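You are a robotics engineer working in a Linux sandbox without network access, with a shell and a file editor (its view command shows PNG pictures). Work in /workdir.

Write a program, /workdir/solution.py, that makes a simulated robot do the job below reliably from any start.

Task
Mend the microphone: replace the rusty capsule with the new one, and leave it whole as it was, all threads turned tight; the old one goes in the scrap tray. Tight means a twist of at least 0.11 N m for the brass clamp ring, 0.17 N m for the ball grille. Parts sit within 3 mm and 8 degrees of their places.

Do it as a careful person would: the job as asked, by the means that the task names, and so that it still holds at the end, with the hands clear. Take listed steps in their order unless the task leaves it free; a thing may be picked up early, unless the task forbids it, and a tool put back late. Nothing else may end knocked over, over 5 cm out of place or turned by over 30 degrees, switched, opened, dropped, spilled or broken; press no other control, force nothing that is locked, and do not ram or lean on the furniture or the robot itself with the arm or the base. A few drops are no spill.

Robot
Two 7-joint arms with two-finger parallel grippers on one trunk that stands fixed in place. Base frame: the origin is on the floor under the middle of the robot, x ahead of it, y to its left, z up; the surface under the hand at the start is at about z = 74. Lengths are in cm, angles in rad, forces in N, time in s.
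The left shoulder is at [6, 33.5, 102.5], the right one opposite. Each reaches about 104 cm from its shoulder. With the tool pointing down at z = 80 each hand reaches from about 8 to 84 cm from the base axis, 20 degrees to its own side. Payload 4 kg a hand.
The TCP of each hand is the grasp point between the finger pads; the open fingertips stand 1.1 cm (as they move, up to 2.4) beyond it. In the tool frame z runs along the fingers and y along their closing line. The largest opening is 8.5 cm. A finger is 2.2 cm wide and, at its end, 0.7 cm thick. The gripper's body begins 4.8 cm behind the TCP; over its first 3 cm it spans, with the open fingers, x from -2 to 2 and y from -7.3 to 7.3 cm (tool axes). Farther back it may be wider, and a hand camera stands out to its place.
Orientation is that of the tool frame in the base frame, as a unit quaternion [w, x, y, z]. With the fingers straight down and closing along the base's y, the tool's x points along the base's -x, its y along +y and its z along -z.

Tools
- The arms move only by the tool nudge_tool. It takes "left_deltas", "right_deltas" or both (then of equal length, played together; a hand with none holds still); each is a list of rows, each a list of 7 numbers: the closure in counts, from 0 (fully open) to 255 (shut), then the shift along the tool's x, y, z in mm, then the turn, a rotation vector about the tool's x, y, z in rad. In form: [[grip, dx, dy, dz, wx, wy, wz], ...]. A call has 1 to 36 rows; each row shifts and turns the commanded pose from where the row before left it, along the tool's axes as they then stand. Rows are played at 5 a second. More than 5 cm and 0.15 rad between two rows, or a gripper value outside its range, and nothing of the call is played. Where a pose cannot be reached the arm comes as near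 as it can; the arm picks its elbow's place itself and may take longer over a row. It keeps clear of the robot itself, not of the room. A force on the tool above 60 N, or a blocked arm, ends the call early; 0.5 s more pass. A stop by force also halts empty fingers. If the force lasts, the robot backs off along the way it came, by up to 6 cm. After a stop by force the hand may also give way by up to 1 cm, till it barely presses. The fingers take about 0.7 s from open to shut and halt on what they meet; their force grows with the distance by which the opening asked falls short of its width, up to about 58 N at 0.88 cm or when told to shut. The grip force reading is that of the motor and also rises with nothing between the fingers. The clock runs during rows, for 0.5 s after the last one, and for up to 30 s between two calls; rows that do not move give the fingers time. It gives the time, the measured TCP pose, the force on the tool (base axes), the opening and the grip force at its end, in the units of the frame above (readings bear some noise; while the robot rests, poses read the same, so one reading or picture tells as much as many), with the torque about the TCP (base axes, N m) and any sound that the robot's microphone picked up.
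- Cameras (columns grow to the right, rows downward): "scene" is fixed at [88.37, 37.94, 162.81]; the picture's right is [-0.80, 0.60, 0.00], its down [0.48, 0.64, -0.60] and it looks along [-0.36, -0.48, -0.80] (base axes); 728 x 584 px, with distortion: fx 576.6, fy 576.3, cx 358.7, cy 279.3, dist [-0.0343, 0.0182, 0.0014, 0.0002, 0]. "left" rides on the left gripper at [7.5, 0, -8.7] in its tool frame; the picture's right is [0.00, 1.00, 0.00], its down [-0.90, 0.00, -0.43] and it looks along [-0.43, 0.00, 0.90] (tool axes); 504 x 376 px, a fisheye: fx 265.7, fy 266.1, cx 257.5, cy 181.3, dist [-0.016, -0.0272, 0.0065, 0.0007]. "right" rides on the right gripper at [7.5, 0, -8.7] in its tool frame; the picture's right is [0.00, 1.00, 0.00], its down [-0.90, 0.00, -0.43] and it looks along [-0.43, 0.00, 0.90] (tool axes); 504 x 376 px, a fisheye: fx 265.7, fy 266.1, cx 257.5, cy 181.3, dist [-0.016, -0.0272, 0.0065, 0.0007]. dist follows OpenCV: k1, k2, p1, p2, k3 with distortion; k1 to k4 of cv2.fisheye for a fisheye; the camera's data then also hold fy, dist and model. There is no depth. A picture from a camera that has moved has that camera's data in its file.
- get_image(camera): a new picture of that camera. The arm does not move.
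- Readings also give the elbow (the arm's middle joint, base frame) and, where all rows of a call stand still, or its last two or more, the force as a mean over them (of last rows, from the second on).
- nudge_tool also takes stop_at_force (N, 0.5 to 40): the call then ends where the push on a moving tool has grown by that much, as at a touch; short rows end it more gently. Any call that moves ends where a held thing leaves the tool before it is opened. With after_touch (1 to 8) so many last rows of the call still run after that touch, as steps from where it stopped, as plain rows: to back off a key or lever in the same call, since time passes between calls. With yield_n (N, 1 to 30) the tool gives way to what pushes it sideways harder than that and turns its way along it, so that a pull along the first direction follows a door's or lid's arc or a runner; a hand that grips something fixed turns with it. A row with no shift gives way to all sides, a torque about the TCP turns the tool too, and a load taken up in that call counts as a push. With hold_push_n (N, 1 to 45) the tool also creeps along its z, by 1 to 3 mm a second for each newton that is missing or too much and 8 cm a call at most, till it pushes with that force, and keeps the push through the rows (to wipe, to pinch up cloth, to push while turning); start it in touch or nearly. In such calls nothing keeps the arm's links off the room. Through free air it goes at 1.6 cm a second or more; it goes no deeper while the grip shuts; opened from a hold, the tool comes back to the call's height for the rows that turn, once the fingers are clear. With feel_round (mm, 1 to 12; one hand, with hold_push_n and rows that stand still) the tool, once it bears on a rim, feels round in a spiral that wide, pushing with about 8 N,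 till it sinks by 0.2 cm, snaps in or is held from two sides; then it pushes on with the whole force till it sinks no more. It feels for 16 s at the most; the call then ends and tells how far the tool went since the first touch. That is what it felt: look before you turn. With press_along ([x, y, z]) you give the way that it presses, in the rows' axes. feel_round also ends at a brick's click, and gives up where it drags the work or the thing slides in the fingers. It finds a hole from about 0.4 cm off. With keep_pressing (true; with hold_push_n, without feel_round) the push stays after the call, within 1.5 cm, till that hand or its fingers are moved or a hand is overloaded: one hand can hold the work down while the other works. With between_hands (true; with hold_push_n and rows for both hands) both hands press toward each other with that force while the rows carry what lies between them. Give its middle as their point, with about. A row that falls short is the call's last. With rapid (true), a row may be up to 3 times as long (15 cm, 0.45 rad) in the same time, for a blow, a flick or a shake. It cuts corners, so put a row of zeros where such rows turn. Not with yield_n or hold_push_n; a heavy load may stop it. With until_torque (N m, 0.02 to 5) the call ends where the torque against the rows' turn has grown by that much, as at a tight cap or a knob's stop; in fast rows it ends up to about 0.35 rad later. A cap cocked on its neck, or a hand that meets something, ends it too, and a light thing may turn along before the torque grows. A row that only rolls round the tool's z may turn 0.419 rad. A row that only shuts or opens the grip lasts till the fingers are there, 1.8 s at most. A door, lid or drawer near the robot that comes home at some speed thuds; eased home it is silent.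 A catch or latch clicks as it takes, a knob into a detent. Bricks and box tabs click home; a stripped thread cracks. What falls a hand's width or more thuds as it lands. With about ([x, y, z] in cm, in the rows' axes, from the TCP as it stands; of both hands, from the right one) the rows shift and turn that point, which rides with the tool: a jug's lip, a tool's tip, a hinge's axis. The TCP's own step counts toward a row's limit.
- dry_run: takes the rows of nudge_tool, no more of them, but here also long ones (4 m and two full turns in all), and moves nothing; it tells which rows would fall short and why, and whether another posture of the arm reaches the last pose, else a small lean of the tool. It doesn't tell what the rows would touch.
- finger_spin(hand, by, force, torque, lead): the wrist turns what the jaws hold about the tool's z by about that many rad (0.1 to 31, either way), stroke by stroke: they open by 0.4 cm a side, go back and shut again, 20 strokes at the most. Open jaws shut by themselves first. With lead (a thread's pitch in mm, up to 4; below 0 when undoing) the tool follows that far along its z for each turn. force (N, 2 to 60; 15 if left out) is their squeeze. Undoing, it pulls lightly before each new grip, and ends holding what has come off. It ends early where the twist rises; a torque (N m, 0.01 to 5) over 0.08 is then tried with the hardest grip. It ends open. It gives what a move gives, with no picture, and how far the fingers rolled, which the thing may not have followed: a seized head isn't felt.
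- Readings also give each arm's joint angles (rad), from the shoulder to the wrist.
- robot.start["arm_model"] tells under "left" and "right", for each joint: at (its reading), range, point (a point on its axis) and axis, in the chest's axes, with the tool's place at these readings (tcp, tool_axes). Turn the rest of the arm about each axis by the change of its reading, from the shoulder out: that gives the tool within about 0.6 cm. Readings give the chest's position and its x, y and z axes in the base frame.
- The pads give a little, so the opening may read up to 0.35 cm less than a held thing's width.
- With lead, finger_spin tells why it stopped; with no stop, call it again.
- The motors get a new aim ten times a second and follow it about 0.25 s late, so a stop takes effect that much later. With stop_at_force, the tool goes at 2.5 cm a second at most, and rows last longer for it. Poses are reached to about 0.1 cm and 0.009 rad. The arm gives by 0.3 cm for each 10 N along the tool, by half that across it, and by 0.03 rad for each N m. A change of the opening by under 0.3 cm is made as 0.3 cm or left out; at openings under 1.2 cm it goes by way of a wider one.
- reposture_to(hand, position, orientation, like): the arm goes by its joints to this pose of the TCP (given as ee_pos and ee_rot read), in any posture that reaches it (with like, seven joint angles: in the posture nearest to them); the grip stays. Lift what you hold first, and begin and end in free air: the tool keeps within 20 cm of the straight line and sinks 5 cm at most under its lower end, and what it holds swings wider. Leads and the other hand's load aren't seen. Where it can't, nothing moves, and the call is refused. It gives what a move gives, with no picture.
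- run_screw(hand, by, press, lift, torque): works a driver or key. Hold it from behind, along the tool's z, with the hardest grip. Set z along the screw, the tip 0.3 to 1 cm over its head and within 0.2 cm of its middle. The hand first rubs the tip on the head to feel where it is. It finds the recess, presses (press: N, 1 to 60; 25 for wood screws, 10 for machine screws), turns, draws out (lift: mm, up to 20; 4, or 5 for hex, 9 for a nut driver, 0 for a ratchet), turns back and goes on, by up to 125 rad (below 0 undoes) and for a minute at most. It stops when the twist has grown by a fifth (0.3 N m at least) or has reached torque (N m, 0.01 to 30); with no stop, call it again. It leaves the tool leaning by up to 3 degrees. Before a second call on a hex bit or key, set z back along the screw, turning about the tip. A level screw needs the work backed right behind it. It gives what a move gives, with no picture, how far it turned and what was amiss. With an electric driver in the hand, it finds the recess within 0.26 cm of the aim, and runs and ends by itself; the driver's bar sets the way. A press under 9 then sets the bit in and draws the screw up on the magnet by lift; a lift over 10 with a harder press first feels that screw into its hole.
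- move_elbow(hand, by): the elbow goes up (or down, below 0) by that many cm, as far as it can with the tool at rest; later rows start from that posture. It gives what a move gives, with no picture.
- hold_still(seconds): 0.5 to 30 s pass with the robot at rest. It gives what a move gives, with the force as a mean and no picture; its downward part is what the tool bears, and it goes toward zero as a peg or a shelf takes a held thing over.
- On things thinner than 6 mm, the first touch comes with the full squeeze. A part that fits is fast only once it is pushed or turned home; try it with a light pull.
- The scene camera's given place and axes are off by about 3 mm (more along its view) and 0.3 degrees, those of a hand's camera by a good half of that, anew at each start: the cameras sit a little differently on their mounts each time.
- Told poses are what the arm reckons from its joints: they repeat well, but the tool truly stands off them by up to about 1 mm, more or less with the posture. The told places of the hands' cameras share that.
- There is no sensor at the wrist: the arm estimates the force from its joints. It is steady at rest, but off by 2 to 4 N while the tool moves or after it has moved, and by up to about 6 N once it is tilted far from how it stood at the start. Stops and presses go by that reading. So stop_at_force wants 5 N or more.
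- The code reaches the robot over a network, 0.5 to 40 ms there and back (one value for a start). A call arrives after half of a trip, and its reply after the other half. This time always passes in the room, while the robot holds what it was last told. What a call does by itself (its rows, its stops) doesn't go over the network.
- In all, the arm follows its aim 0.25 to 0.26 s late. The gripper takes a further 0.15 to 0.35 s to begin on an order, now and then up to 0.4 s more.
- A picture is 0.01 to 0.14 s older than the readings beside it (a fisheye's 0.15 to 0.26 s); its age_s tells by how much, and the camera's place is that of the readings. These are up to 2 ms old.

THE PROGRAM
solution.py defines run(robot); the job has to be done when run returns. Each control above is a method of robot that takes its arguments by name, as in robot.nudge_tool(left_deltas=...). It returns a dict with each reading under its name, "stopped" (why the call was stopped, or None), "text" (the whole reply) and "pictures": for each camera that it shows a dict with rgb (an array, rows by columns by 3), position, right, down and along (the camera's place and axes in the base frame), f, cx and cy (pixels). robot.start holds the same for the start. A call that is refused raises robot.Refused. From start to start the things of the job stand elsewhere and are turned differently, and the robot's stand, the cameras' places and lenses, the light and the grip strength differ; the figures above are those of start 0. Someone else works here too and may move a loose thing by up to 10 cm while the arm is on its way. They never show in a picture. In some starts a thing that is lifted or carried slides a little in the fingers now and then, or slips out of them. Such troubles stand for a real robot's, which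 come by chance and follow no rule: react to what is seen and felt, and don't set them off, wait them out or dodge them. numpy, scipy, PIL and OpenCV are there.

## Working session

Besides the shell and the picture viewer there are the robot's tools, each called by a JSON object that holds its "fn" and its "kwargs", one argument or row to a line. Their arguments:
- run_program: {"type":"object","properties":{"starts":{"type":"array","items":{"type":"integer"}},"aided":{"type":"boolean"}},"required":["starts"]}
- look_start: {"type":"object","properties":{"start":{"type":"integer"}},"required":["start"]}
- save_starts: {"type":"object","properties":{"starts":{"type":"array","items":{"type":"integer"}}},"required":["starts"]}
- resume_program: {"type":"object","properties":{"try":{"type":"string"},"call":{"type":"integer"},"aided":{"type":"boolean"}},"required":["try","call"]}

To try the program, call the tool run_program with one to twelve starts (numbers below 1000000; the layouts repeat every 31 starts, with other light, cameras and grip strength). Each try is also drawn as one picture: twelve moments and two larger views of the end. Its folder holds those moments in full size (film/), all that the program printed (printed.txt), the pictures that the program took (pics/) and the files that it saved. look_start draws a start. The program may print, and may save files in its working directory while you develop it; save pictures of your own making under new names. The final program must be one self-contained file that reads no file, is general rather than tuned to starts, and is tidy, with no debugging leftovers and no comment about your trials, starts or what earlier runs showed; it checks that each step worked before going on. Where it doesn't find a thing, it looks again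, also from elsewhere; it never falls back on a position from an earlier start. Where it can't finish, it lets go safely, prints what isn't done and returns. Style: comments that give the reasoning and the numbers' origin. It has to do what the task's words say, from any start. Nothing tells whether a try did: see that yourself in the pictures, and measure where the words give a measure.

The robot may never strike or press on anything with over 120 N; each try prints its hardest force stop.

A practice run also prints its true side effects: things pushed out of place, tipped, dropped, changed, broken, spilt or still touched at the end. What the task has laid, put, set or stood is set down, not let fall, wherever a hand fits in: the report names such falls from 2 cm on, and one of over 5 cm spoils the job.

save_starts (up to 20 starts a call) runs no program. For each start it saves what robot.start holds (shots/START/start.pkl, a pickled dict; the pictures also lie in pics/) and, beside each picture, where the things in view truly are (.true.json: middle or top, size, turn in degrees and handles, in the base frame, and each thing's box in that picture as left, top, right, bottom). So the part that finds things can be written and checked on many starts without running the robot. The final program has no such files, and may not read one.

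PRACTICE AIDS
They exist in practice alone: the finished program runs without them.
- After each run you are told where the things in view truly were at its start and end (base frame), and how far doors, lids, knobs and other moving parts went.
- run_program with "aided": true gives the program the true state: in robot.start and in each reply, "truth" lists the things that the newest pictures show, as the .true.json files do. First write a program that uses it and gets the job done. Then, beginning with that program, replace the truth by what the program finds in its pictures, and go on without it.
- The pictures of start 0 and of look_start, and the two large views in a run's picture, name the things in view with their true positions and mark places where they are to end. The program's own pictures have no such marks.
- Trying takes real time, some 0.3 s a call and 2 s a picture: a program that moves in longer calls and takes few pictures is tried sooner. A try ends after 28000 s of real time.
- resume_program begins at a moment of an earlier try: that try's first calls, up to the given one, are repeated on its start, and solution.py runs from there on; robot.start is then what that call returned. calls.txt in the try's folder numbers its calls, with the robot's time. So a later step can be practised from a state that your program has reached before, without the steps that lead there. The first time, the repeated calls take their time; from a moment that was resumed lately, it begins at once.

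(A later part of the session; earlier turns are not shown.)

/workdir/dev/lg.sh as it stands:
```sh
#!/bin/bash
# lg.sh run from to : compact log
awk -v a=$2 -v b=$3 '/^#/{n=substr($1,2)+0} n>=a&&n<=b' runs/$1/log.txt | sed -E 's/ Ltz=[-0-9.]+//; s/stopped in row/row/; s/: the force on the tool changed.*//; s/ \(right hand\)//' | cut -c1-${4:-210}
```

```bash
cd /workdir; dev/lg.sh 023_start43 95 185 250 | grep -v '^     find'
```

```text
#95 PIC right mount:capsule/steady 
#96 t=208.3 (7) mount:capsule/steady L p=[59.04,6.07,83.33] j7=2.29 f=[-4.0,0.4,-2.0] tz=0.49 w=3.8 ff=0.1
#97 t=209.5 (4) mount:capsule/steady L p=[59.03,6.07,83.34] j7=2.29 f=[-4.1,0.6,-1.8] tz=0.51 w=3.16 ff=48.8
#98 PIC right mount:capsule/steady 
     fit see_head [59.09  6.02 86.2 ] -> [59.14  6.06 86.2 ] q=0.70
#99 t=211.7 (8) mount:capsule/fetch:capsule/search/travel R p=[63.76,-13.99,95.5] j7=-0.29 f=[-0.1,0.4,-1.4] tz=0.15 w=8.53 ff=0.0 Lz=83.34 Lfz=-1.2
#100 PIC right mount:capsule/fetch:capsule/search 
#101 t=214.2 (7) mount:capsule/fetch:capsule/travel R p=[64.01,-13.61,82.79] j7=-0.29 f=[-1.2,0.8,0.6] tz=0.0 w=8.53 ff=0.1 Lz=83.34 Lfz=-1.7
#102 PIC right mount:capsule/fetch:capsule 
     fit fetch [ 63.91 -13.63  74.9 ] -> [ 63.99 -13.72  74.9 ] q=0.49
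#103 t=216.9 (11) mount:capsule/fetch:capsule R p=[64.0,-13.75,78.68] j7=-0.29 f=[0.7,0.7,1.3] tz=0.22 w=4.0 ff=0.0 Lz=83.34 Lfz=-1.4
#104 t=218.0 (5) mount:capsule/fetch:capsule/grip:capsule R p=[64.0,-13.75,78.67] j7=-0.29 f=[0.7,1.0,1.2] tz=0.21 w=1.93 ff=26.4 Lz=83.34 Lfz=-1.6 TRUTH N[63.9,-13.7,76.7]y102t0
#105 t=220.7 (10) mount:capsule/fetch:capsule R p=[64.0,-13.79,78.65] j7=1.05 f=[0.5,0.0,1.6] tz=0.02 w=3.2 ff=0.1 Lz=83.34 Lfz=-1.5
#106 t=222.0 (7) mount:capsule/fetch:capsule/grip:capsule R p=[64.01,-13.78,78.78] j7=1.05 f=[0.5,0.4,1.4] tz=0.04 w=1.93 ff=48.5 Lz=83.34 Lfz=-1.5 TRUTH N[64.0,-13.7,76.7]y103t1
#107 PIC right mount:capsule/fetch:capsule 
#108 t=223.0 (5) mount:capsule/fetch:capsule R p=[63.94,-13.78,81.72] j7=1.06 f=[-0.2,-1.0,-0.2] tz=0.07 w=1.93 ff=48.6 Lz=83.34 Lfz=-1.2 TRUTH N[63.9,-13.7,79.7]y103t1
#109 t=225.7 (13) mount:capsule/plug_in/lower_on:capsule/travel R p=[59.19,6.02,96.7] j7=0.85 f=[-1.6,1.3,-0.3] tz=0.07 w=1.93 ff=48.5 Lz=83.34 Lfz=-1.4 TRUTH N[59.2,6.1,94.6]y103t1
#110 PIC right mount:capsule/plug_in/lower_on:capsule 
     fit lower_on [59.19  6.01 92.85] -> [59.17  6.05 92.85] q=0.67
#111 t=227.1 (6) mount:capsule/plug_in/lower_on:capsule R p=[59.2,6.08,92.9] j7=0.83 f=[-0.9,1.2,0.1] tz=0.1 w=1.93 ff=48.7 Lz=83.34 Lfz=-1.2 TRUTH N[59.2,6.1,90.8]y103t1
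#112 PIC left mount:capsule/plug_in/lower_on:capsule 
#113 t=229.2 (11) mount:capsule/plug_in/lower_on:capsule R p=[59.13,6.0,91.51] j7=0.83 f=[-1.2,-0.1,2.2] tz=0.24 w=1.93 ff=48.9 Lz=83.34 Lfz=-1.3 STOP row 8
#114 PIC left mount:capsule/plug_in/lower_on:capsule 
#115 t=230.2 (5) mount:capsule/plug_in/push_home R p=[59.14,6.01,91.51] j7=0.83 f=[-1.7,-0.5,5.3] tz=0.23 w=1.93 ff=49.0 Lz=83.34 Lfz=-1.4
#116 t=231.1 (5) mount:capsule/plug_in/push_home R p=[59.14,6.02,91.5] j7=0.83 f=[-2.6,-1.4,9.0] tz=0.24 w=1.93 ff=48.4 Lz=83.34 Lfz=-1.6 TRUTH N[59.1,6.1,89.4]y103t0
#117 t=232.0 (5) mount:capsule/plug_in/push_home R p=[59.15,6.04,91.5] j7=0.83 f=[-3.4,-2.1,13.0] tz=0.24 w=1.93 ff=48.7 Lz=83.34 Lfz=-1.8 TRUTH H[59.1,6.0,82.0]y91t1
#118 t=232.9 (5) mount:capsule/plug_in/push_home R p=[59.15,6.05,91.49] j7=0.83 f=[-4.0,-2.6,16.5] tz=0.24 w=1.93 ff=48.9 Lz=83.34 Lfz=-1.7 TRUTH H[59.1,6.1,82.0]y91t1
#119 t=233.8 (7) mount:capsule/plug_in/push_home R p=[59.16,6.06,91.47] j7=0.82 f=[-5.3,-3.4,20.0] tz=0.24 w=1.93 ff=48.8 Lz=83.34 Lfz=-1.9 TRUTH N[59.2,6.1,89.4]y103t0
#120 t=234.7 (5) mount:capsule/plug_in/push_home R p=[59.15,6.08,91.41] j7=0.82 f=[-5.3,-4.3,23.5] tz=0.26 w=1.93 ff=48.3 Lz=83.34 Lfz=-1.1 {heard: snap} TRUTH N[59.1,6.1,89.3]y103t0
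#121 t=236.1 (7) mount:capsule/plug_in/push_home R p=[59.14,6.04,91.52] j7=0.83 f=[-0.5,-0.5,1.3] tz=0.16 w=3.96 ff=0.0 Lz=83.33 Lfz=-1.8 TRUTH N[59.1,6.0,89.3]y103t0 H[59.0,6.0,82.0]y91t0
#122 t=239.4 (16) mount:ring/fetch:ring/search/travel R p=[63.05,-24.42,95.53] j7=-0.15 f=[1.6,-2.0,-1.0] tz=0.08 w=8.53 ff=0.1 Lz=83.33 Lfz=-1.3 TRUTH N[59.1,6.0,89.3]y103t1 H[59.0,6.0,82.0]y91t1
#123 PIC right mount:ring/fetch:ring/search 
#124 t=241.4 (10) mount:ring/fetch:ring/travel R p=[63.07,-24.4,80.59] j7=-0.15 f=[0.5,0.0,-0.7] tz=0.03 w=8.53 ff=0.1 Lz=83.33 Lfz=-1.5 TRUTH N[59.1,6.0,89.3]y103t0 H[59.0,6.0,82.0]y91t0
#125 PIC right mount:ring/fetch:ring 
     fit fetch [ 63.18 -24.42  74.  ] -> [ 63.11 -24.53  74.  ] q=0.98
#126 t=243.8 (11) mount:ring/fetch:ring R p=[63.03,-24.56,76.64] j7=-0.15 f=[0.2,0.5,1.4] tz=0.15 w=5.2 ff=0.1 Lz=83.33 Lfz=-1.5
#127 t=244.9 (6) mount:ring/fetch:ring/grip:ring R p=[63.07,-24.57,76.56] j7=-0.15 f=[-0.8,0.1,1.2] tz=0.04 w=3.08 ff=23.6 Lz=83.33 Lfz=-1.3 TRUTH R[63.1,-24.6,74.7]y118t0
#128 t=247.6 (14) mount:ring/fetch:ring R p=[63.05,-24.47,76.63] j7=1.13 f=[-1.5,0.0,-0.5] tz=0.04 w=4.4 ff=0.0 Lz=83.33 Lfz=-1.5
#129 t=248.9 (8) mount:ring/fetch:ring/grip:ring R p=[63.05,-24.5,76.63] j7=1.13 f=[-1.0,0.0,-0.9] tz=0.07 w=3.04 ff=41.8 Lz=83.33 Lfz=-1.7 TRUTH R[63.0,-24.6,74.7]y119t0
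#130 PIC right mount:ring/fetch:ring 
#131 t=250.1 (8) mount:ring/fetch:ring R p=[63.05,-24.56,79.61] j7=1.15 f=[0.7,-0.9,-1.3] tz=0.02 w=3.04 ff=42.0 Lz=83.33 Lfz=-1.7 TRUTH R[63.0,-24.6,77.7]y119t0
#132 t=254.0 (32) mount:ring/screw_on:ring/lower_on:ring/travel R p=[59.11,6.08,95.45] j7=2.31 f=[1.5,-1.1,-0.5] tz=0.03 w=3.04 ff=41.7 Lz=83.33 Lfz=-2.6 TRUTH R[59.2,6.1,93.6]y-151t0
#133 PIC right mount:ring/screw_on:ring/lower_on:ring 
     fit lower_on [59.11  6.06 92.85] -> [59.24  6.07 92.85] q=0.76
#134 t=254.8 (6) mount:ring/screw_on:ring/lower_on:ring R p=[59.2,6.05,94.35] j7=2.30 f=[1.9,0.0,0.9] tz=0.09 w=3.04 ff=42.1 Lz=83.33 Lfz=-2.2 TRUTH R[59.3,6.1,92.4]y-151t0
#135 PIC left mount:ring/screw_on:ring/lower_on:ring 
#136 t=258.5 (27) mount:ring/screw_on:ring/lower_on:ring R p=[59.07,6.02,90.47] j7=2.25 f=[-0.5,1.5,1.0] tz=0.3 w=3.04 ff=41.7 Lz=83.33 Lfz=-2.5 STOP row 16
#137 PIC left mount:ring/screw_on:ring/lower_on:ring 
#138 t=260.5 (18) mount:ring/screw_on:ring R p=[59.12,6.05,90.45] j7=1.31 f=[1.0,-0.1,1.6] tz=0.14 w=3.04 ff=41.9 Lz=83.34 Lfz=-2.2 STOP row 7: the torque grew by the amount asked; the commanded pose is now the measured one TRUTH R[59.1,6.0,88.5]y152
#139 t=261.6 (9) mount:ring/screw_on:ring R p=[59.13,6.05,90.44] j7=1.20 f=[-0.1,-0.2,-2.3] tz=0.08 w=3.04 ff=41.9 Lz=83.34 Lfz=-2.4 TRUTH R[59.1,6.0,88.5]y144t1
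#140 t=262.7 (8) mount:ring/screw_on:ring R p=[59.12,6.05,90.44] j7=1.20 f=[-0.3,-0.2,-1.9] tz=0.06 w=4.36 ff=0.2 Lz=83.34 Lfz=-2.3 TRUTH R[59.1,6.0,88.5]y145t1
PRINT clamp ring: 1.1 rad, 0.01 N m
#141 t=263.8 (8) mount:ring/screw_on:ring/grip:ring R p=[59.13,6.06,90.45] j7=1.20 f=[-0.2,-0.1,-1.8] tz=0.06 w=3.04 ff=42.2 Lz=83.34 Lfz=-2.4
#142 t=265.6 (16) mount:ring/screw_on:ring R p=[59.11,6.06,90.43] j7=0.55 f=[-0.2,1.9,-0.1] tz=-0.07 w=3.04 ff=41.7 Lz=83.33 Lfz=-2.5 STOP row 5: the torque grew by the amount asked; the commanded pose is now the measured one TRUTH N[59.1,6.0,89.3]y1
#143 t=266.7 (9) mount:ring/screw_on:ring R p=[59.13,6.04,90.43] j7=0.44 f=[0.8,1.2,-1.6] tz=0.0 w=3.04 ff=42.1 Lz=83.34 Lfz=-2.4 TRUTH R[59.1,6.0,88.5]y98t0
#144 t=267.6 (5) mount:ring/screw_on:ring R p=[59.13,6.04,90.43] j7=0.44 f=[0.6,0.9,-1.9] tz=-0.03 w=4.36 ff=0.1 Lz=83.34 Lfz=-2.2
PRINT clamp ring: 1.9 rad, 0.03 N m
#145 t=268.9 (8) mount:ring/screw_on:ring/grip:ring R p=[59.13,6.04,90.44] j7=0.44 f=[0.8,0.9,-1.6] tz=-0.02 w=3.04 ff=42.0 Lz=83.34 Lfz=-2.2
#146 t=272.8 (31) mount:ring/screw_on:ring R p=[59.09,6.03,90.39] j7=-2.48 f=[-1.4,-3.6,2.8] tz=0.1 w=3.04 ff=42.2 Lz=83.34 Lfz=-2.7 TRUTH N[59.1,6.1,89.3]y103t1 R[59.1,6.1,88.4]y-90t1 H[59.1,6.0,82.0]y91t1
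#147 t=274.3 (7) mount:ring/screw_on:ring R p=[59.1,6.01,90.39] j7=-2.49 f=[0.9,-1.9,-0.3] tz=0.1 w=4.36 ff=0.0 Lz=83.34 Lfz=-2.8 TRUTH N[59.1,6.0,89.3]y103t0 R[59.1,6.0,88.4]y-91t0 H[59.0,6.0,82.0]y91t0
PRINT clamp ring: 5.2 rad, -0.04 N m
#148 t=279.9 (18) mount:ring/screw_on:ring R p=[59.1,6.05,90.27] j7=2.49 f=[-1.2,-2.4,-0.4] tz=0.06 w=4.36 ff=0.2 Lz=83.35 Lfz=-2.4 TRUTH N[59.1,6.0,89.3]y103t1 R[59.1,6.0,88.4]y-91t1 H[59.0,6.0,82.0]y91t1
#149 t=281.7 (7) mount:ring/screw_on:ring/grip:ring R p=[59.21,5.99,90.35] j7=2.49 f=[-1.7,-1.6,2.0] tz=0.02 w=3.12 ff=47.2 Lz=83.35 Lfz=-2.7
#150 t=288.0 (35) mount:ring/screw_on:ring R p=[59.14,6.07,90.28] j7=-2.52 f=[-1.2,0.2,2.0] tz=0.03 w=3.12 ff=47.3 Lz=83.35 Lfz=-1.2 TRUTH N[59.1,6.0,89.3]y103t0 R[59.1,6.0,88.4]y-36t0 H[59.0,6.0,82.0]y91t0
#151 t=289.3 (6) mount:ring/screw_on:ring R p=[59.16,6.03,90.22] j7=-2.52 f=[-0.3,-0.1,1.2] tz=-0.09 w=4.4 ff=0.0 Lz=83.35 Lfz=-0.3 TRUTH N[59.1,6.0,89.3]y103t1 R[59.1,6.0,88.4]y-36t1 H[59.0,6.0,82.0]y91t1
PRINT clamp ring: 10.6 rad, 0.04 N m
#152 t=295.2 (21) mount:ring/screw_on:ring R p=[59.19,6.07,90.19] j7=2.50 f=[-1.3,1.3,1.0] tz=0.06 w=4.4 ff=0.1 Lz=83.35 Lfz=-0.4
#153 t=297.0 (7) mount:ring/screw_on:ring/grip:ring R p=[59.2,6.02,90.21] j7=2.50 f=[-1.2,1.4,0.7] tz=0.05 w=3.16 ff=47.8 Lz=83.35 Lfz=-0.5
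#154 t=301.5 (19) mount:ring/screw_on:ring R p=[59.13,6.07,90.18] j7=0.68 f=[0.1,-0.7,0.6] tz=0.03 w=3.12 ff=46.0 Lz=83.35 Lfz=-2.2 STOP row 12: the torque grew by the amount asked; the commanded pose is now the measured one TRUTH N[59.1,6.0,89.3]y10
#155 t=302.7 (5) mount:ring/screw_on:ring R p=[59.11,6.03,90.18] j7=0.58 f=[0.8,0.8,0.5] tz=0.28 w=3.12 ff=46.7 Lz=83.34 Lfz=-1.8 TRUTH N[59.1,6.0,89.3]y102t0 R[59.1,6.0,88.3]y-150t0 H[59.0,6.0,82.0]y90t0
#156 t=303.9 (5) mount:ring/screw_on:ring R p=[59.13,5.94,90.15] j7=0.57 f=[-0.1,-0.4,1.2] tz=0.02 w=4.44 ff=0.0 Lz=83.35 Lfz=-2.3 TRUTH N[59.1,6.1,89.3]y102t1 R[59.1,6.1,88.3]y-149t1 H[59.1,6.0,82.0]y90t1
PRINT clamp ring: 12.6 rad, 0.24 N m
#157 t=306.8 (15) mount:filter/fetch:filter/search/travel R p=[54.26,-18.82,95.45] j7=-0.16 f=[0.1,-1.5,-1.2] tz=0.04 w=8.53 ff=0.1 Lz=83.35 Lfz=-2.2
#158 PIC right mount:filter/fetch:filter/search 
#159 t=308.9 (9) mount:filter/fetch:filter/travel R p=[54.26,-18.88,80.73] j7=0.34 f=[-0.4,0.1,0.6] tz=0.07 w=8.53 ff=0.0 Lz=83.35 Lfz=-2.7 TRUTH N[59.1,6.1,89.3]y102t0 R[59.1,6.1,88.3]y-149t0 H[59.0,6.0,82.0]y90t0
#160 PIC right mount:filter/fetch:filter 
     fit fetch [ 54.14 -18.77  74.  ] -> [ 54.23 -18.82  74.  ] q=1.00
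#161 t=311.3 (12) mount:filter/fetch:filter R p=[54.25,-18.91,76.7] j7=0.34 f=[-1.5,0.4,-0.6] tz=0.08 w=5.24 ff=0.1 Lz=83.35 Lfz=-2.5
#162 t=313.2 (12) mount:filter/fetch:filter/grip:filter R p=[54.3,-18.87,76.75] j7=0.34 f=[-1.8,0.8,-2.7] tz=0.06 w=2.81 ff=3.0 Lz=83.35 Lfz=-2.9 STOP row 1: the held thing left the tool; the commanded pose is now the measured one TRUTH F[54.2,-18.9,
PRINT Trouble: the pop filter wasn't gripped.
#163 PIC scene  
#164 PIC right  
#165 PIC left  N[59.1,6.1,89.3]y102t0 R[59.1,6.1,88.3]y-149t0 H[59.0,6.0,82.0]y90t0
#166 t=314.4 (6) recover R p=[54.3,-18.87,76.76] j7=0.34 f=[-1.9,0.9,-2.7] tz=0.05 w=4.8 ff=0.0 Lz=83.35 Lfz=-2.7 TRUTH N[59.1,6.1,89.3]y102t1 R[59.1,6.1,88.3]y-149t1 H[59.0,6.0,82.0]y90t1
#167 t=316.3 (10) recover/travel R p=[54.25,-18.86,95.55] j7=0.30 f=[1.4,-1.5,0.0] tz=0.18 w=4.8 ff=0.0 Lz=83.35 Lfz=-2.8 TRUTH N[59.1,6.1,89.3]y102t0 R[59.1,6.1,88.3]y-149t0 H[59.0,6.0,82.0]y90t0
#168 t=317.4 (5) mount:filter/fetch:filter/search/travel R p=[54.09,-18.77,95.55] j7=-0.18 f=[-0.6,0.3,-0.5] tz=0.15 w=8.48 ff=0.1 Lz=83.35 Lfz=-2.6
#169 PIC right mount:filter/fetch:filter/search 
#170 t=319.6 (9) mount:filter/fetch:filter/travel R p=[54.36,-18.95,80.74] j7=0.33 f=[0.0,0.8,1.5] tz=0.19 w=8.48 ff=0.2 Lz=83.35 Lfz=-2.3 TRUTH N[59.1,6.1,89.3]y102t1 R[59.1,6.1,88.3]y-149t1 H[59.0,6.0,82.0]y90t1
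#171 PIC right mount:filter/fetch:filter 
     fit fetch [ 54.24 -18.92  74.  ] -> [ 54.42 -18.91  74.  ] q=1.00
#172 t=322.1 (10) mount:filter/fetch:filter R p=[54.41,-18.9,76.77] j7=0.34 f=[0.8,0.0,1.5] tz=0.19 w=5.2 ff=0.1 Lz=83.35 Lfz=-2.4
#173 t=323.2 (4) mount:filter/fetch:filter/grip:filter R p=[54.42,-18.88,76.79] j7=0.33 f=[0.5,-0.6,0.2] tz=0.14 w=2.56 ff=4.8 Lz=83.35 Lfz=-2.5 TRUTH F[54.2,-19.0,75.4]y86t0
PRINT Trouble: the pop filter wasn't gripped.
#174 PIC scene  
#175 PIC right  
#176 PIC left  
#177 t=324.6 (5) recover R p=[54.42,-18.87,76.8] j7=0.33 f=[0.6,-0.8,-0.3] tz=0.13 w=4.52 ff=0.1 Lz=83.35 Lfz=-2.6
#178 t=326.5 (6) recover/travel R p=[54.42,-18.86,95.53] j7=0.29 f=[-1.4,-2.2,0.5] tz=0.07 w=4.52 ff=0.1 Lz=83.35 Lfz=-2.6
#179 t=327.6 (4) mount:filter/fetch:filter/search/travel R p=[54.23,-18.94,95.47] j7=-0.18 f=[0.2,-0.6,0.4] tz=0.14 w=8.53 ff=0.2 Lz=83.35 Lfz=-2.7
#180 PIC right mount:filter/fetch:filter/search 
#181 t=329.8 (7) mount:filter/fetch:filter/travel R p=[54.32,-19.06,80.71] j7=0.32 f=[-0.3,-1.6,-0.9] tz=0.14 w=8.53 ff=0.0 Lz=83.35 Lfz=-2.2 TRUTH N[59.1,6.1,89.3]y102t0 R[59.1,6.1,88.3]y-149t0 H[59.0,6.0,82.0]y90t0
#182 PIC right mount:filter/fetch:filter N[59.1,6.1,89.3]y102t1 R[59.1,6.1,88.3]y-149t1 H[59.0,6.0,82.0]y90t1
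     fit fetch [ 54.28 -19.04  74.  ] -> [ 54.4  -18.92  74.  ] q=1.00
#183 t=332.2 (11) mount:filter/fetch:filter R p=[54.35,-18.94,76.75] j7=0.33 f=[0.0,-0.9,3.0] tz=0.1 w=5.24 ff=0.0 Lz=83.35 Lfz=-2.3
#184 t=334.0 (7) mount:filter/fetch:filter/grip:filter R p=[54.34,-18.94,76.79] j7=0.33 f=[-0.1,-1.0,2.8] tz=0.1 w=2.72 ff=3.1 Lz=83.35 Lfz=-2.1 STOP row 1: the held thing left the tool; the commanded pose is now the measured one TRUTH F[54.2,-19.0,7
PRINT Trouble: the pop filter wasn't gripped.
#185 PIC scene  
```

```bash
cd /workdir && cat src/a_head.py src/b_view.py
```

```text
"""Replace the capsule of a vocal microphone that stands in a service stand.

The handle sits loose in its stand, so the left hand holds it from the side while the right hand
works from above: grille, pop filter and clamp ring come off and are parked on the table, the rusty
capsule goes to the scrap tray, the new one is pushed home, and the parts go back in reverse order.
Lengths are in cm and in the base frame, angles in rad, forces in N, twists in N m.
"""
from collections import namedtuple

import cv2
import numpy as np
from scipy.spatial.transform import Rotation

TABLE = 74.0
UP = np.array([0.0, 0.0, 1.0])


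def rot(vector):
    return Rotation.from_rotvec(vector).as_matrix()


def rotvec(matrix):
    return Rotation.from_matrix(matrix).as_rotvec()


def at(xy, z):
    return np.array([xy[0], xy[1], z], float)


def length(v):
    return float(np.linalg.norm(v))


def unit(v):
    return v / length(v)


# A shape is a list of point sets: first its body, of which the silhouette shows, then sharp circles
# on its top. Heights count from its foot. All sizes were measured in the hand cameras' pictures.
def round_shape(outline, circles=()):
    a = np.linspace(0, 2 * np.pi, 48, endpoint=False)
    return [np.vstack([np.c_[r * np.cos(a), r * np.sin(a), 0 * a + h] for r, h in rings])
            for rings in [outline] + [[circle] for circle in circles]]


def box_shape(x, y, z):
    return [np.array([[i * x, j * y, k * z] for i in (-0.5, 0.5) for j in (-0.5, 0.5) for k in (0, 1)])]


# A thing is found by its colour, the width of its patch in a plan of the table, and the least score
# that tells it from look-alikes. A part also has its seat (the height of its foot on the microphone)
# and its hold, the height of the TCP over its foot. The fingertips reach 2.4 cm beyond the TCP, so
# these holds keep them 0.2 to 0.3 cm above what lies under the part, or above the capsule's flange.
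class Thing:
    def __init__(self, name, shape, colour, width, least, seat=None, hold=None):
        self.name, self.shape, self.colour, self.width, self.least = name, shape, colour, width, least
        self.seat, self.hold, self.height = seat, hold, shape[0][:, 2].max()


BALL = [(2.5 * np.cos(a), 3.25 + 2.5 * np.sin(a)) for a in np.radians([-45, -25, 25, 45, 65, 85])]
GRILLE = Thing("ball grille", round_shape([(2.03, 0), (2.05, 1.3), (2.56, 3.0), (2.56, 3.5)] + BALL, [(1.75, 5.27)]),
               "steel", 5.15, 0.33, seat=86.8, hold=3.3)
FILTER = Thing("pop filter", round_shape([(1.6, 0), (1.6, 2.3), (1.4, 2.7)]), "black", 3.17, 0.5, seat=89.0, hold=2.75)
RING = Thing("clamp ring", round_shape([(1.55, 0), (1.55, 1.35)], [(1.03, 1.35)]), "brass", 3.17, 0.5, seat=87.6, hold=2.6)
CAPSULE = round_shape([(0.58, 0), (1.17, 0.9), (1.17, 1.2), (0.98, 3.5), (0.9, 3.6)], [(0.91, 3.6)])
OLD = Thing("rusty capsule", CAPSULE, "rust", 1.96, 0.33, seat=87.5, hold=3.85)
NEW = Thing("new capsule", CAPSULE, "steel", 1.96, 0.33, seat=87.5, hold=3.85)
# The bare top of the handle: two threaded steps and the capsule's socket.
NECK = Thing("neck", round_shape([(1.88, 0), (1.88, 0.6), (1.77, 1.35), (1.28, 2.2)], [(0.7, 2.2), (1.28, 2.2), (1.77, 1.35)]),
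             "steel", 3.76, 0.33, seat=86.2)
STAND = Thing("stand", round_shape([(5.96, 0), (5.96, 1.4), (5.76, 1.6)]), "black", 10.0, 0.4)  # its foot plate
BLOCK = Thing("wooden block", box_shape(6.0, 6.0, 1.8), "wood", 6.0, 0.4)
TRAY = Thing("scrap tray", box_shape(12.7, 8.7, 2.5), "red", 10.0, 0.6)
IN_BLOCK = TABLE + 0.9  # the foot of the new capsule as it waits in the block
TRAY_FLOOR = TABLE + 0.4


# ---------------------------------------------------------------------------------------- seeing

CELL = 0.25  # side of a cell in the plans of the table
PLAN = np.stack(np.meshgrid(np.arange(30, 100, CELL), np.arange(-65, 55, CELL), indexing="ij"), -1)

# Where a shape was found, how it is turned, and what share of its lines lie on edges in the picture.
Fit = namedtuple("Fit", "place turn quality")


def disc(radius):
    n = int(radius / CELL)
    return (np.hypot(*np.mgrid[-n:n + 1, -n:n + 1]) <= radius / CELL).astype(np.float32)


def share(mask, outer, inner=0.0):
    """For each cell of a plan, the share of the disc or annulus round it that the mask covers."""
    whole, hole = disc(outer), disc(inner) * (inner > 0)
    total = [cv2.filter2D(mask.astype(np.float32), -1, k, borderType=cv2.BORDER_CONSTANT)
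             for k in (whole, hole)]
    return (total[0] - total[1]) / (whole.sum() - hole.sum())


def sample(image, pixels):
    pixels = pixels.astype(np.float32)
    return cv2.remap(np.asarray(image, np.float32), pixels[..., 0], pixels[..., 1], cv2.INTER_LINEAR)


class View:
    """A picture with its camera. Things are told from the green table top by their colour."""

    def __init__(self, picture, eye=None):
        self.picture = picture
        self.eye = np.array(picture["position"] if eye is None else eye, float)
        self.axes = np.array([picture["right"], picture["down"], picture["along"]], float)
        rgb = cv2.GaussianBlur(picture["rgb"].astype(np.float32), (0, 0), 0.7)
        # After a square root, the grain is about as strong in dark as in light places.
        down, right = np.gradient(np.sqrt(rgb), axis=(0, 1))
        self.slopes = np.dstack([np.sum(a * b, 2) for a, b in ((right, right), (right, down), (down, down))])
        # Ratios of the channels hold in shadow; the offset keeps the grain of black things small.
        log = np.log(rgb + 12)
        colour = np.dstack([log[..., 0] - log[..., 1], log[..., 1] - log[..., 2], log.mean(2)])
        seen = self.plan(colour)[::4, ::4].reshape(-1, 3)
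        green = seen[(seen[:, 0] < -0.12) & (seen[:, 1] > -0.05)]
        # Each picture has its own cast and exposure, so all colours count from the table's.
        table = np.median(green, 0) if len(green) > 50 else np.array([-0.3, 0.15, 4.9])
        redder, yellower, lighter = np.moveaxis(colour - table, 2, 0)
        self.table = (np.abs(redder) < 0.16) & (np.abs(yellower) < 0.14) & (lighter > -0.85)
        self.colours = {name: mask & ~self.table for name, mask in dict(
            black=(lighter < -0.45) & (redder < 0.55) & (yellower < 0.15),
            red=(redder > 0.7) & (yellower < 0.25),
            wood=(redder > 0.15) & (redder < 0.9) & (yellower > -0.03) & (lighter > -0.5),
            brass=yellower > 0.15,
            rust=(redder > 0.55) & (yellower > 0.1),
            steel=(redder < 0.55) & (yellower < 0.05) & (lighter > -0.45)).items()}
        # Bare metal mirrors the table and has dark holes; closing the mask fills those in.
        self.colours["steel"] = cv2.morphologyEx(self.colours["steel"].astype(np.uint8), cv2.MORPH_CLOSE,
                                                 disc(1.25).astype(np.uint8))

    def project(self, points):
        x, y, z = np.moveaxis((points - self.eye) @ self.axes.T, -1, 0)
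        k = self.picture["dist"]
        if self.picture["model"] == "fisheye":
            r = np.hypot(x, y) + 1e-9
            t = np.arctan2(r, z)
            s = t * np.polyval([k[3], k[2], k[1], k[0], 1], t * t) / r
            u, v, valid = x * s, y * s, t < 1.05  # beyond this angle the lens shows black
        else:
            valid = z > 1
            x, y = x / np.maximum(z, 1), y / np.maximum(z, 1)
            q = x * x + y * y
            s = np.polyval([k[4], k[1], k[0], 1], q)
            u = x * s + 2 * k[2] * x * y + k[3] * (q + 2 * x * x)
            v = y * s + k[2] * (q + 2 * y * y) + 2 * k[3] * x * y
        pixels = np.stack([self.picture["f"] * u + self.picture["cx"],
                           self.picture["fy"] * v + self.picture["cy"]], -1)
        return np.where(valid[..., None], pixels, -1e4)

    def plan(self, image, z=TABLE):
        """The image as it would look from straight above, if all it shows lay at height z."""
        return sample(image, self.project(np.dstack([PLAN, np.full(PLAN.shape[:2], z)])))

    def contour(self, points, count):
        """Evenly spaced points on the silhouette of a convex body, with pixels and outward normals."""
        rays = points - self.eye
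        along = unit(rays.mean(0))
        across = unit(np.cross(self.axes[1], along))
        flat = np.c_[rays @ across, rays @ np.cross(along, across)] / (rays @ along)[:, None]
        hull = cv2.convexHull((1000 * flat).astype(np.float32), returnPoints=False).ravel()
        hull = np.r_[hull, hull[0]]
        way = np.r_[0, np.cumsum(np.linalg.norm(np.diff(flat[hull], axis=0), axis=1))]
        stops = (np.arange(count) + 0.5) / count * way[-1]
        rim, ahead, behind = (np.stack([np.interp((stops + d * way[-1]) % way[-1], way, c)
                                        for c in points[hull].T], -1) for d in (0, 0.004, -0.004))
        pixels = self.project(rim)
        normals = (self.project(ahead) - self.project(behind))[:, ::-1] * [1, -1]
        normals /= np.linalg.norm(normals, axis=1, keepdims=True) + 1e-9
        return rim, pixels, normals * np.sign(np.sum(normals * (pixels - pixels.mean(0))))

    def lines(self, shape, place, turn):
        """Points along all lines of a shape, with pixels, normals and whether they are on its silhouette."""
        lines = [self.contour(points @ turn.T + place, 36 if i else 72) for i, points in enumerate(shape)]
        rim, pixels, normals = (np.vstack(values) for values in zip(*lines))
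        return rim, pixels, normals, np.arange(len(rim)) < 72

    def edge(self, pixels, normals, outer):
        """How steep the picture is along the normals, and how well (0 to 1) that fits a thing's edge.

        The grain makes slopes of up to 0.2, a clear edge 0.7 or more. A slope across the normal is
        a sign of texture, and a silhouette counts in full only where the table begins.
        """
        xx, xy, yy = np.moveaxis(sample(self.slopes, pixels), -1, 0)
        x, y = normals[:, :1], normals[:, 1:]
        square = np.clip(x * x * xx + 2 * x * y * xy + y * y * yy, 0, xx + yy)
        along, across = np.sqrt(square), np.sqrt(xx + yy - square)
        begins = sample(self.table, pixels + 2.5 * normals[:, None]) - sample(self.table, pixels - 2.5 * normals[:, None])
        return along, np.clip((along - across - 0.15) / 0.5, 0, 1) * np.where(outer[:, None] & (begins < 0.4), 0.4, 1)

    def fit(self, shape, place, turn=np.eye(3), reach=0.8, spin=False, lift=False):
        """Slide a shape sideways till its lines lie on edges; if asked, also spin it about the vertical or lift it."""
        place = np.array(place, float)
        scale = self.picture["f"] / length(place + turn @ shape[0].mean(0) - self.eye)  # pixels a cm
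        rim, pixels, normals, outer = self.lines(shape, place, turn)
        if pixels.min() < -1e3:
            return Fit(place, turn, 0.0)
        # First the best of all shifts within reach, so that a texture or a neighbour can't mislead.
        grid = np.linspace(-reach, reach, 2 * int(np.clip(reach * scale / 1.2, 2, 20)) + 1)
        shifts = np.stack(np.meshgrid(grid, grid), -1).reshape(-1, 2)
        motion = np.stack([self.project(rim + move) - pixels for move in 0.1 * np.eye(3)[:2]], 1) / 0.1
        votes = self.edge(pixels[:, None] + shifts @ motion, normals, outer)[1].sum(0)
        place += at(shifts[votes.argmax()], 0)
        # Then least squares on the edges nearby, with ever less weight for stray ones.
        steps = np.arange(-5, 5.1, 0.5)
        for width in [4.0, 3.0, 3.0] * (spin or lift) + [2.0, 1.4, 1.0, 1.0]:
            rim, pixels, normals, outer = self.lines(shape, place, turn)
            slope, weights = self.edge(pixels[:, None] + steps[:, None] * normals[:, None], normals, outer)
            before, slope, after = slope[:, :-2], slope[:, 1:-1], slope[:, 2:]
            weights = weights[:, 1:-1] * ((slope > before) & (slope >= after))
            offsets = steps[1:-1] + 0.25 * np.clip((after - before) / (2 * slope - before - after + 1e-9), -1, 1)
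            near = weights / (1 + (offsets / width) ** 2) ** 2
            offset, weight = offsets[np.arange(len(rim)), near.argmax(1)], near.max(1)
            moves = [[1, 0, 0], [0, 1, 0], UP * lift, np.cross(UP, rim - place) * spin]
            rates = np.stack([np.sum((self.project(rim + 0.01 * np.array(move)) - pixels) * normals, 1) / 0.01
                              for move in moves], 1)
            normal = rates.T @ (weight[:, None] * rates) + 0.01 * scale ** 2 * np.eye(4)
            step = np.linalg.solve(normal, rates.T @ (weight * offset))
            place, turn = place + step[:3], rot(step[3] * UP) @ turn
        return Fit(place, turn, float((weights * (np.abs(offsets) < 1.3)).max(1).mean()))

    def covers(self, mask, points, sizes=(0.2, 0.45, 0.6, 0.7, 0.8, 0.9)):
        """The share that the mask covers of copies of a body's silhouette in these relative sizes."""
        _, pixels, _ = self.contour(points, 24)
        return float(sample(mask, pixels.mean(0) + np.multiply.outer(sizes, pixels - pixels.mean(0))).mean())

    def spots(self, colour, radius, z, count=4):
        """The likeliest middles of patches of that colour and size, with table round them."""
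        score = share(self.plan(self.colours[colour], z), radius)
        score *= share(self.plan(self.table, z), 1.5 * radius + 1.7, 1.5 * radius + 0.7)
        found = []
        while len(found) < count and score.max() > 0.12:
            found.append(PLAN[np.unravel_index(score.argmax(), score.shape)])
            score[np.linalg.norm(PLAN - found[-1], axis=2) < 2 * radius + 1] = 0
        return found

    def find_tray(self):
        """The rectangle round a red patch of the tray's size; its walls add up to 2 cm, and the fingers may hide a part."""
        red = (self.plan(self.colours["red"], TABLE + TRAY.height / 2) > 0.5).astype(np.uint8)
        for patch in cv2.findContours(red.T.copy(), cv2.RETR_EXTERNAL, cv2.CHAIN_APPROX_SIMPLE)[0]:
            middle, sides, degrees = cv2.minAreaRect(patch)
            filled = cv2.contourArea(patch) / max(1, np.prod(sides))
            if np.abs(CELL * np.sort(sides) - (9.7, 13.7)).max() < 1.8 and filled > TRAY.least:
                yaw = np.radians(degrees + 90 * (sides[0] < sides[1]))
                return Fit(at(PLAN[0, 0] + CELL * np.array(middle), TABLE), rot(yaw * UP), filled)
        return None

    def find(self, thing):
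        """The best fit of a thing that stands on the table, or None."""
        if thing is TRAY:
            return self.find_tray()
        shape, radius = thing.shape, thing.width / 2
        best, best_score = None, thing.least
        for xy in self.spots(thing.colour, radius, TABLE + thing.height / 2):
            for yaw in np.arange(0, np.pi / 2, np.pi / 12) if thing is BLOCK else [0]:
                fit = self.fit(shape, at(xy, TABLE), rot(yaw * UP), 1 + radius / 4, spin=thing is BLOCK)
                body = shape[0] @ fit.turn.T + fit.place
                score = (fit.quality * min(1, 2 * self.covers(self.colours[thing.colour], body))
                         * min(1, 1.4 * self.covers(self.table, body, (1.2, 1.35))))
                if score > best_score:
                    best, best_score = fit._replace(quality=score), score
        return best
```

```bash
cd /workdir && cat src/c_arm.py && cat dev/log.py && cat mk.sh && cat dev/lg.sh
```

```text
# ---------------------------------------------------------------------------------------- moving

DOWN = np.diag([-1.0, 1.0, -1.0])  # the tool's axes with the fingers down, at yaw 0
HAND = 31.0  # from the wrist to the TCP, by the arm's model
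REACH = 72.8  # from the shoulder to the wrist; stretched straight it is 73.5
ROLL_END = 2.85  # the wrist rolls 3.05 rad either way
OPEN = 8.5
LIGHT, FIRM, HARD = 18, 30, 200  # grips, in N; the last is more than any gripper has

# The tool is turned by yaw about the vertical and then tipped over by the rotation vector lean; jaws
# is the opening asked for. What a target leaves out stays as it was, but a new place gets its own lean.
Pose = namedtuple("Pose", "place yaw lean jaws", defaults=[None] * 4)


class Trouble(Exception):
    """A step didn't work out."""


def axes_of(pose):
    return rot(pose.lean) @ rot(pose.yaw * UP) @ DOWN


class Link:
    """The robot with its latest readings, and what it has heard."""

    def __init__(self, robot):
        self.robot, self.now, self.sounds = robot, robot.start, ""
        self.strength = 58.0  # of the grippers; the first hard grip tells the true figure
        self.arms = Arm(self, "left"), Arm(self, "right")

    def call(self, control, **arguments):
        try:
            self.now = getattr(self.robot, control)(**arguments)
        except self.robot.Refused as reason:
            raise Trouble(f"a move was refused: {reason}") from None
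        self.sounds += "".join(line for line in self.now["text"].split("\n") if line.startswith("heard"))

    def picture(self, camera):
        reply = self.robot.get_image(camera=camera)
        self.now = {**self.now, **reply}
        return reply["pictures"][camera]

    def play(self, paths, **options):
        """Run arms through their lists of poses; True if a touch, a twist or the like ended that early."""
        for first in range(0, max(map(len, paths.values())), 36):
            batch = {arm: poses[first:first + 36] for arm, poses in paths.items()}
            self.call("nudge_tool", **{f"{arm.side}_deltas": arm.rows(poses) for arm, poses in batch.items()}, **options)
            if self.now["stopped"] or "feel_round" in options:
                # Now the rows of both arms count from where the tools stand.
                for arm in self.arms:
                    arm.aim = min([arm.aim] + batch.get(arm, []), key=arm.miss)
                    arm.correct(1.0)
                return True
            for arm, poses in batch.items():
                arm.aim = poses[-1]
        return False


class Arm:
    """One arm. Rows count from the commanded pose, not the measured one, so that pose is kept here."""

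    def __init__(self, link, side):
        self.link, self.side = link, side
        self.shoulder = np.array([6.0, 33.0 if side == "left" else -33.0, 102.5])
        self.aim = Pose(self.place, 0.0, np.zeros(3), OPEN)
        self.correct(1.0)

    def reading(self, name):
        return np.array(self.link.now[f"{self.side}_{name}"], float)

    place = property(lambda self: self.reading("ee_pos"))
    axes = property(lambda self: Rotation.from_quat(np.roll(self.reading("ee_rot"), -1)).as_matrix())
    force = property(lambda self: self.reading("contact_force"))
    twist = property(lambda self: self.reading("torque")[2])
    opening = property(lambda self: float(self.reading("opening")))

    def miss(self, pose):
        return length(self.place - pose.place) + 10 * length(rotvec(self.axes.T @ axes_of(pose)))

    def correct(self, part):
        """Move what is taken for the commanded pose by that part of the way to the measured one."""
        aim = self.aim
        yaw = aim.yaw + rotvec(rot(aim.lean).T @ self.axes @ (rot(aim.yaw * UP) @ DOWN).T)[2]
        measured = self.place, yaw, rotvec(self.axes @ (rot(yaw * UP) @ DOWN).T)
        self.aim = Pose(*(a + part * (b - a) for a, b in zip(aim, measured)), aim.jaws)

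    def yaw_at(self, roll):
        """The yaw at which the right wrist stands at this roll."""
        return self.aim.yaw + roll - self.reading("joint angles")[6]

    def lean_for(self, place):
        """The least lean toward the shoulder that brings a place within reach; the farther, the more to spare."""
        out = unit(at(place - self.shoulder, 0))
        for angle in np.arange(0, 0.95, 0.004):
            lean = angle * np.cross(out, UP)
            if length(place + rot(lean) @ (HAND * UP) - self.shoulder) <= REACH - 5 * angle:
                break
        return lean

    def path(self, targets, step=4.0, roll=0.22):
        """The poses, row by row, on straight lines through the targets."""
        poses, start = [], self.aim
        for end in targets:
            if end.place is not None:
                place = np.array(end.place, float)
                end = end._replace(place=place, lean=self.lean_for(place) if end.lean is None else end.lean)
            end = Pose(*(a if b is None else b for a, b in zip(start, end)))
            way, tip, turn = length(end.place - start.place), length(end.lean - start.lean), abs(end.yaw - start.yaw)
            # A row may turn by 0.15 rad, or by more if it only rolls and shifts by less than 1 mm.
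            count = min(max(way / step, (tip + turn) / min(roll, 0.14)), max(way / min(step, 0.09), turn / roll, tip / 0.005))
            count = max(1, int(np.ceil(count - 1e-6)))
            poses += [Pose(*(a + (b - a) * (i + 1) / count for a, b in zip(start[:3], end)), end.jaws)
                      for i in range(count)]
            start = end
        return poses

    def rows(self, poses):
        return [[float(np.clip(255 * (1 - b.jaws / OPEN), 0, 255)),
                 *np.round(10 * axes_of(a).T @ (b.place - a.place), 6).tolist(),
                 *np.round(rotvec(axes_of(a).T @ axes_of(b)), 7).tolist()]
                for a, b in zip([self.aim] + poses, poses)]

    def play(self, *targets, step=4.0, roll=0.22, **options):
        """A move that may be in touch with something; True if it was stopped."""
        return self.link.play({self: self.path(targets, step, roll)}, **options)

    def go(self, *targets, step=4.0):
        """A move through free air, checked at its end."""
        if self.play(*targets, step=step):
            raise Trouble(f"the {self.side} arm {self.link.now['stopped']}")
        if self.miss(self.aim) > 1.0:
            self.correct(1.0)
            raise Trouble(f"the {self.side} arm fell short")
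        self.correct(0.3)  # a little each time, since the readings scatter by half a mm

    def raised(self, by):
        return Pose(self.aim.place + by * UP, lean=self.aim.lean)

    def squeeze(self, width, force):
        """The grip begins 0.2 cm under a thing's width and has its whole strength 0.75 cm further on."""
        self.play(Pose(jaws=max(0, width - 0.2 - 0.75 * force / self.link.strength)))
        return self.holds(width)

    def holds(self, width):
        return abs(self.opening - width) < 0.3 and self.reading("finger_force") > 5




# ---- dev logging (not part of the solution)
import time as _time, pickle as _pickle, traceback as _tb, sys as _sys
_LOG = open('log.txt', 'w')
def _w(s): _LOG.write(s + '\n'); _LOG.flush()
def _where():
    f, names = _sys._getframe(2), []
    while f:
        if isinstance(f.f_locals.get('self'), Job) and not f.f_code.co_name.startswith(('<', '_')) and f.f_code.co_name not in ('run', 'attempt', 'look'):
            p = f.f_locals.get('part')
            names.append(f.f_code.co_name + (':' + p.name.split()[-1] if p else ''))
        f = f.f_back
    return '/'.join(names[::-1])
def _truth(r):
    S = {'ball grille': 'G', 'black pop filter': 'F', 'brass clamp ring': 'R', 'rusty capsule': 'O', 'new capsule': 'N', 'microphone handle': 'H', 'service stand': 'S', 'capsule block': 'B', 'scrap tray': 'T', 'microphone leaflet': 'L'}
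    out = []
    for t in r.get('truth', []):
        if 'centre' in t:
            x = f"{S.get(t['name'], t['name'])}{t['centre']}y{t['yaw']:.0f}t{t['tilt']}".replace(' ', '')
            if _SEEN.get(t['name']) != x: out.append(x)
            _SEEN[t['name']] = x
    return ' '.join(out)
_SEEN = {}
_N = [0]; _J = []; _LAST = [[]]
_call, _picture, _fit = Link.call, Link.picture, View.fit
def _logcall(self, control, **a):
    _t = _time.time(); _call(self, control, **a); r = self.now; _N[0] += 1
    s = f"#{_N[0]} t={r['clock']:.1f} ({_time.time()-_t:.0f}) {_where()}"
    for side in ('right', 'left'):
        if side + '_deltas' in a or (side == 'right' and control != 'nudge_tool'):
            s += f" {side[0].upper()} p={r[side+'_ee_pos']} j7={r[side+'_joint angles'][6]:.2f} f={r[side+'_contact_force']} tz={r[side+'_torque'][2]} w={r[side+'_opening']} ff={r[side+'_finger_force']}".replace(', ', ',')
    if 'left_deltas' not in a: s += f" Lz={r['left_ee_pos'][2]} Lfz={r['left_contact_force'][2]} Ltz={r['left_torque'][2]}"
    if r['stopped']: s += ' STOP ' + r['stopped'][:200]
    for l in r['text'].split('\n'):
        if not l.startswith(('left', 'right', 'chest', 'clock', 'stopped')): s += ' {' + l[:150] + '}'
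    t = _truth(r)
    if t: s += ' TRUTH ' + t
    _w(s); _J.append((_N[0], _where(), r['left_joint angles'], r['right_joint angles']))
    return r
def _logpic(self, camera):
    old = self.now['right_ee_pos']; self.now = {k: v for k, v in self.now.items() if k != 'truth'}
    p = _picture(self, camera); r = self.now; _N[0] += 1
    _w(f"#{_N[0]} PIC {camera} {_where()} {_truth(r)}" + (f" tcp={r['right_ee_pos']}" if r['right_ee_pos'] != old else ''))
    _pickle.dump({'pic': p, 'now': {k: v for k, v in self.now.items() if k not in ('pictures', 'arm_model')}, 'truth': r.get('truth'), 'where': _where(), 'camera': _JOB[0].camera.copy()}, open(f'p{_N[0]:03d}.pkl', 'wb'))
    return p
def _logfit(self, solid, xy, *a, **k):
    out = _fit(self, solid, xy, *a, **k)
    if _sys._getframe(1).f_code.co_name != 'find': _w(f"     fit {_sys._getframe(1).f_code.co_name} {np.round(xy,2)} -> {np.round(out[0],2)} q={out[2]:.2f}")
    return out
_find = View.find
def _logfind(self, thing, *a, **k):
    out = _find(self, thing, *a, **k)
    _w(f"     find {thing.name} " + (f"{np.round(out[0],2)} q={out[2]:.2f}" if out else 'none'))
    return out
View.find = _logfind
Link.call, Link.picture, View.fit = _logcall, _logpic, _logfit
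_print = print
def print(*a):
    _print(*a); _w('PRINT ' + ' '.join(map(str, a)))
    if str(a[0]).startswith('Trouble') and _JOB:
        _JOB[0].link.picture('scene'); _JOB[0].link.picture('right'); _JOB[0].link.picture('left')
_JOB = []; _init = Job.__init__
def _jobinit(self, robot): _init(self, robot); _JOB.append(self)
Job.__init__ = _jobinit
_cal = Job.calibrate
def _logcal(self): _cal(self); _w(f'     calibrated axis {self.axis.round(2)} camera {self.camera.round(2)}')
Job.calibrate = _logcal
_run = run
def run(robot):
    t0, c0 = _time.time(), _time.process_time()
    _w('start ' + _truth(robot.start))
    try: _run(robot)
    except Exception: print(_tb.format_exc()[-900:])
    for c in ('scene', 'right', 'left'):
        r = robot.get_image(camera=c); _w(f'end {c} ' + _truth(r))
        _pickle.dump({'pic': r['pictures'][c], 'truth': r.get('truth')}, open(f'end_{c}.pkl', 'wb'))
    _pickle.dump({'J': _J, 'model': robot.start.get('arm_model')}, open('joints.pk', 'wb'))
    print(f'real {_time.time()-t0:.0f} s, cpu {_time.process_time()-c0:.0f} s')
#!/bin/bash
# mk.sh [extra dev files]: builds solution.py from src/
cat src/[a-z]_*.py "$@" > solution.py; python3 -m py_compile solution.py
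#!/bin/bash
# lg.sh run from to : compact log
awk -v a=$2 -v b=$3 '/^#/{n=substr($1,2)+0} n>=a&&n<=b' runs/$1/log.txt | sed -E 's/ Ltz=[-0-9.]+//; s/stopped in row/row/; s/: the force on the tool changed.*//; s/ \(right hand\)//' | cut -c1-${4:-210}
```

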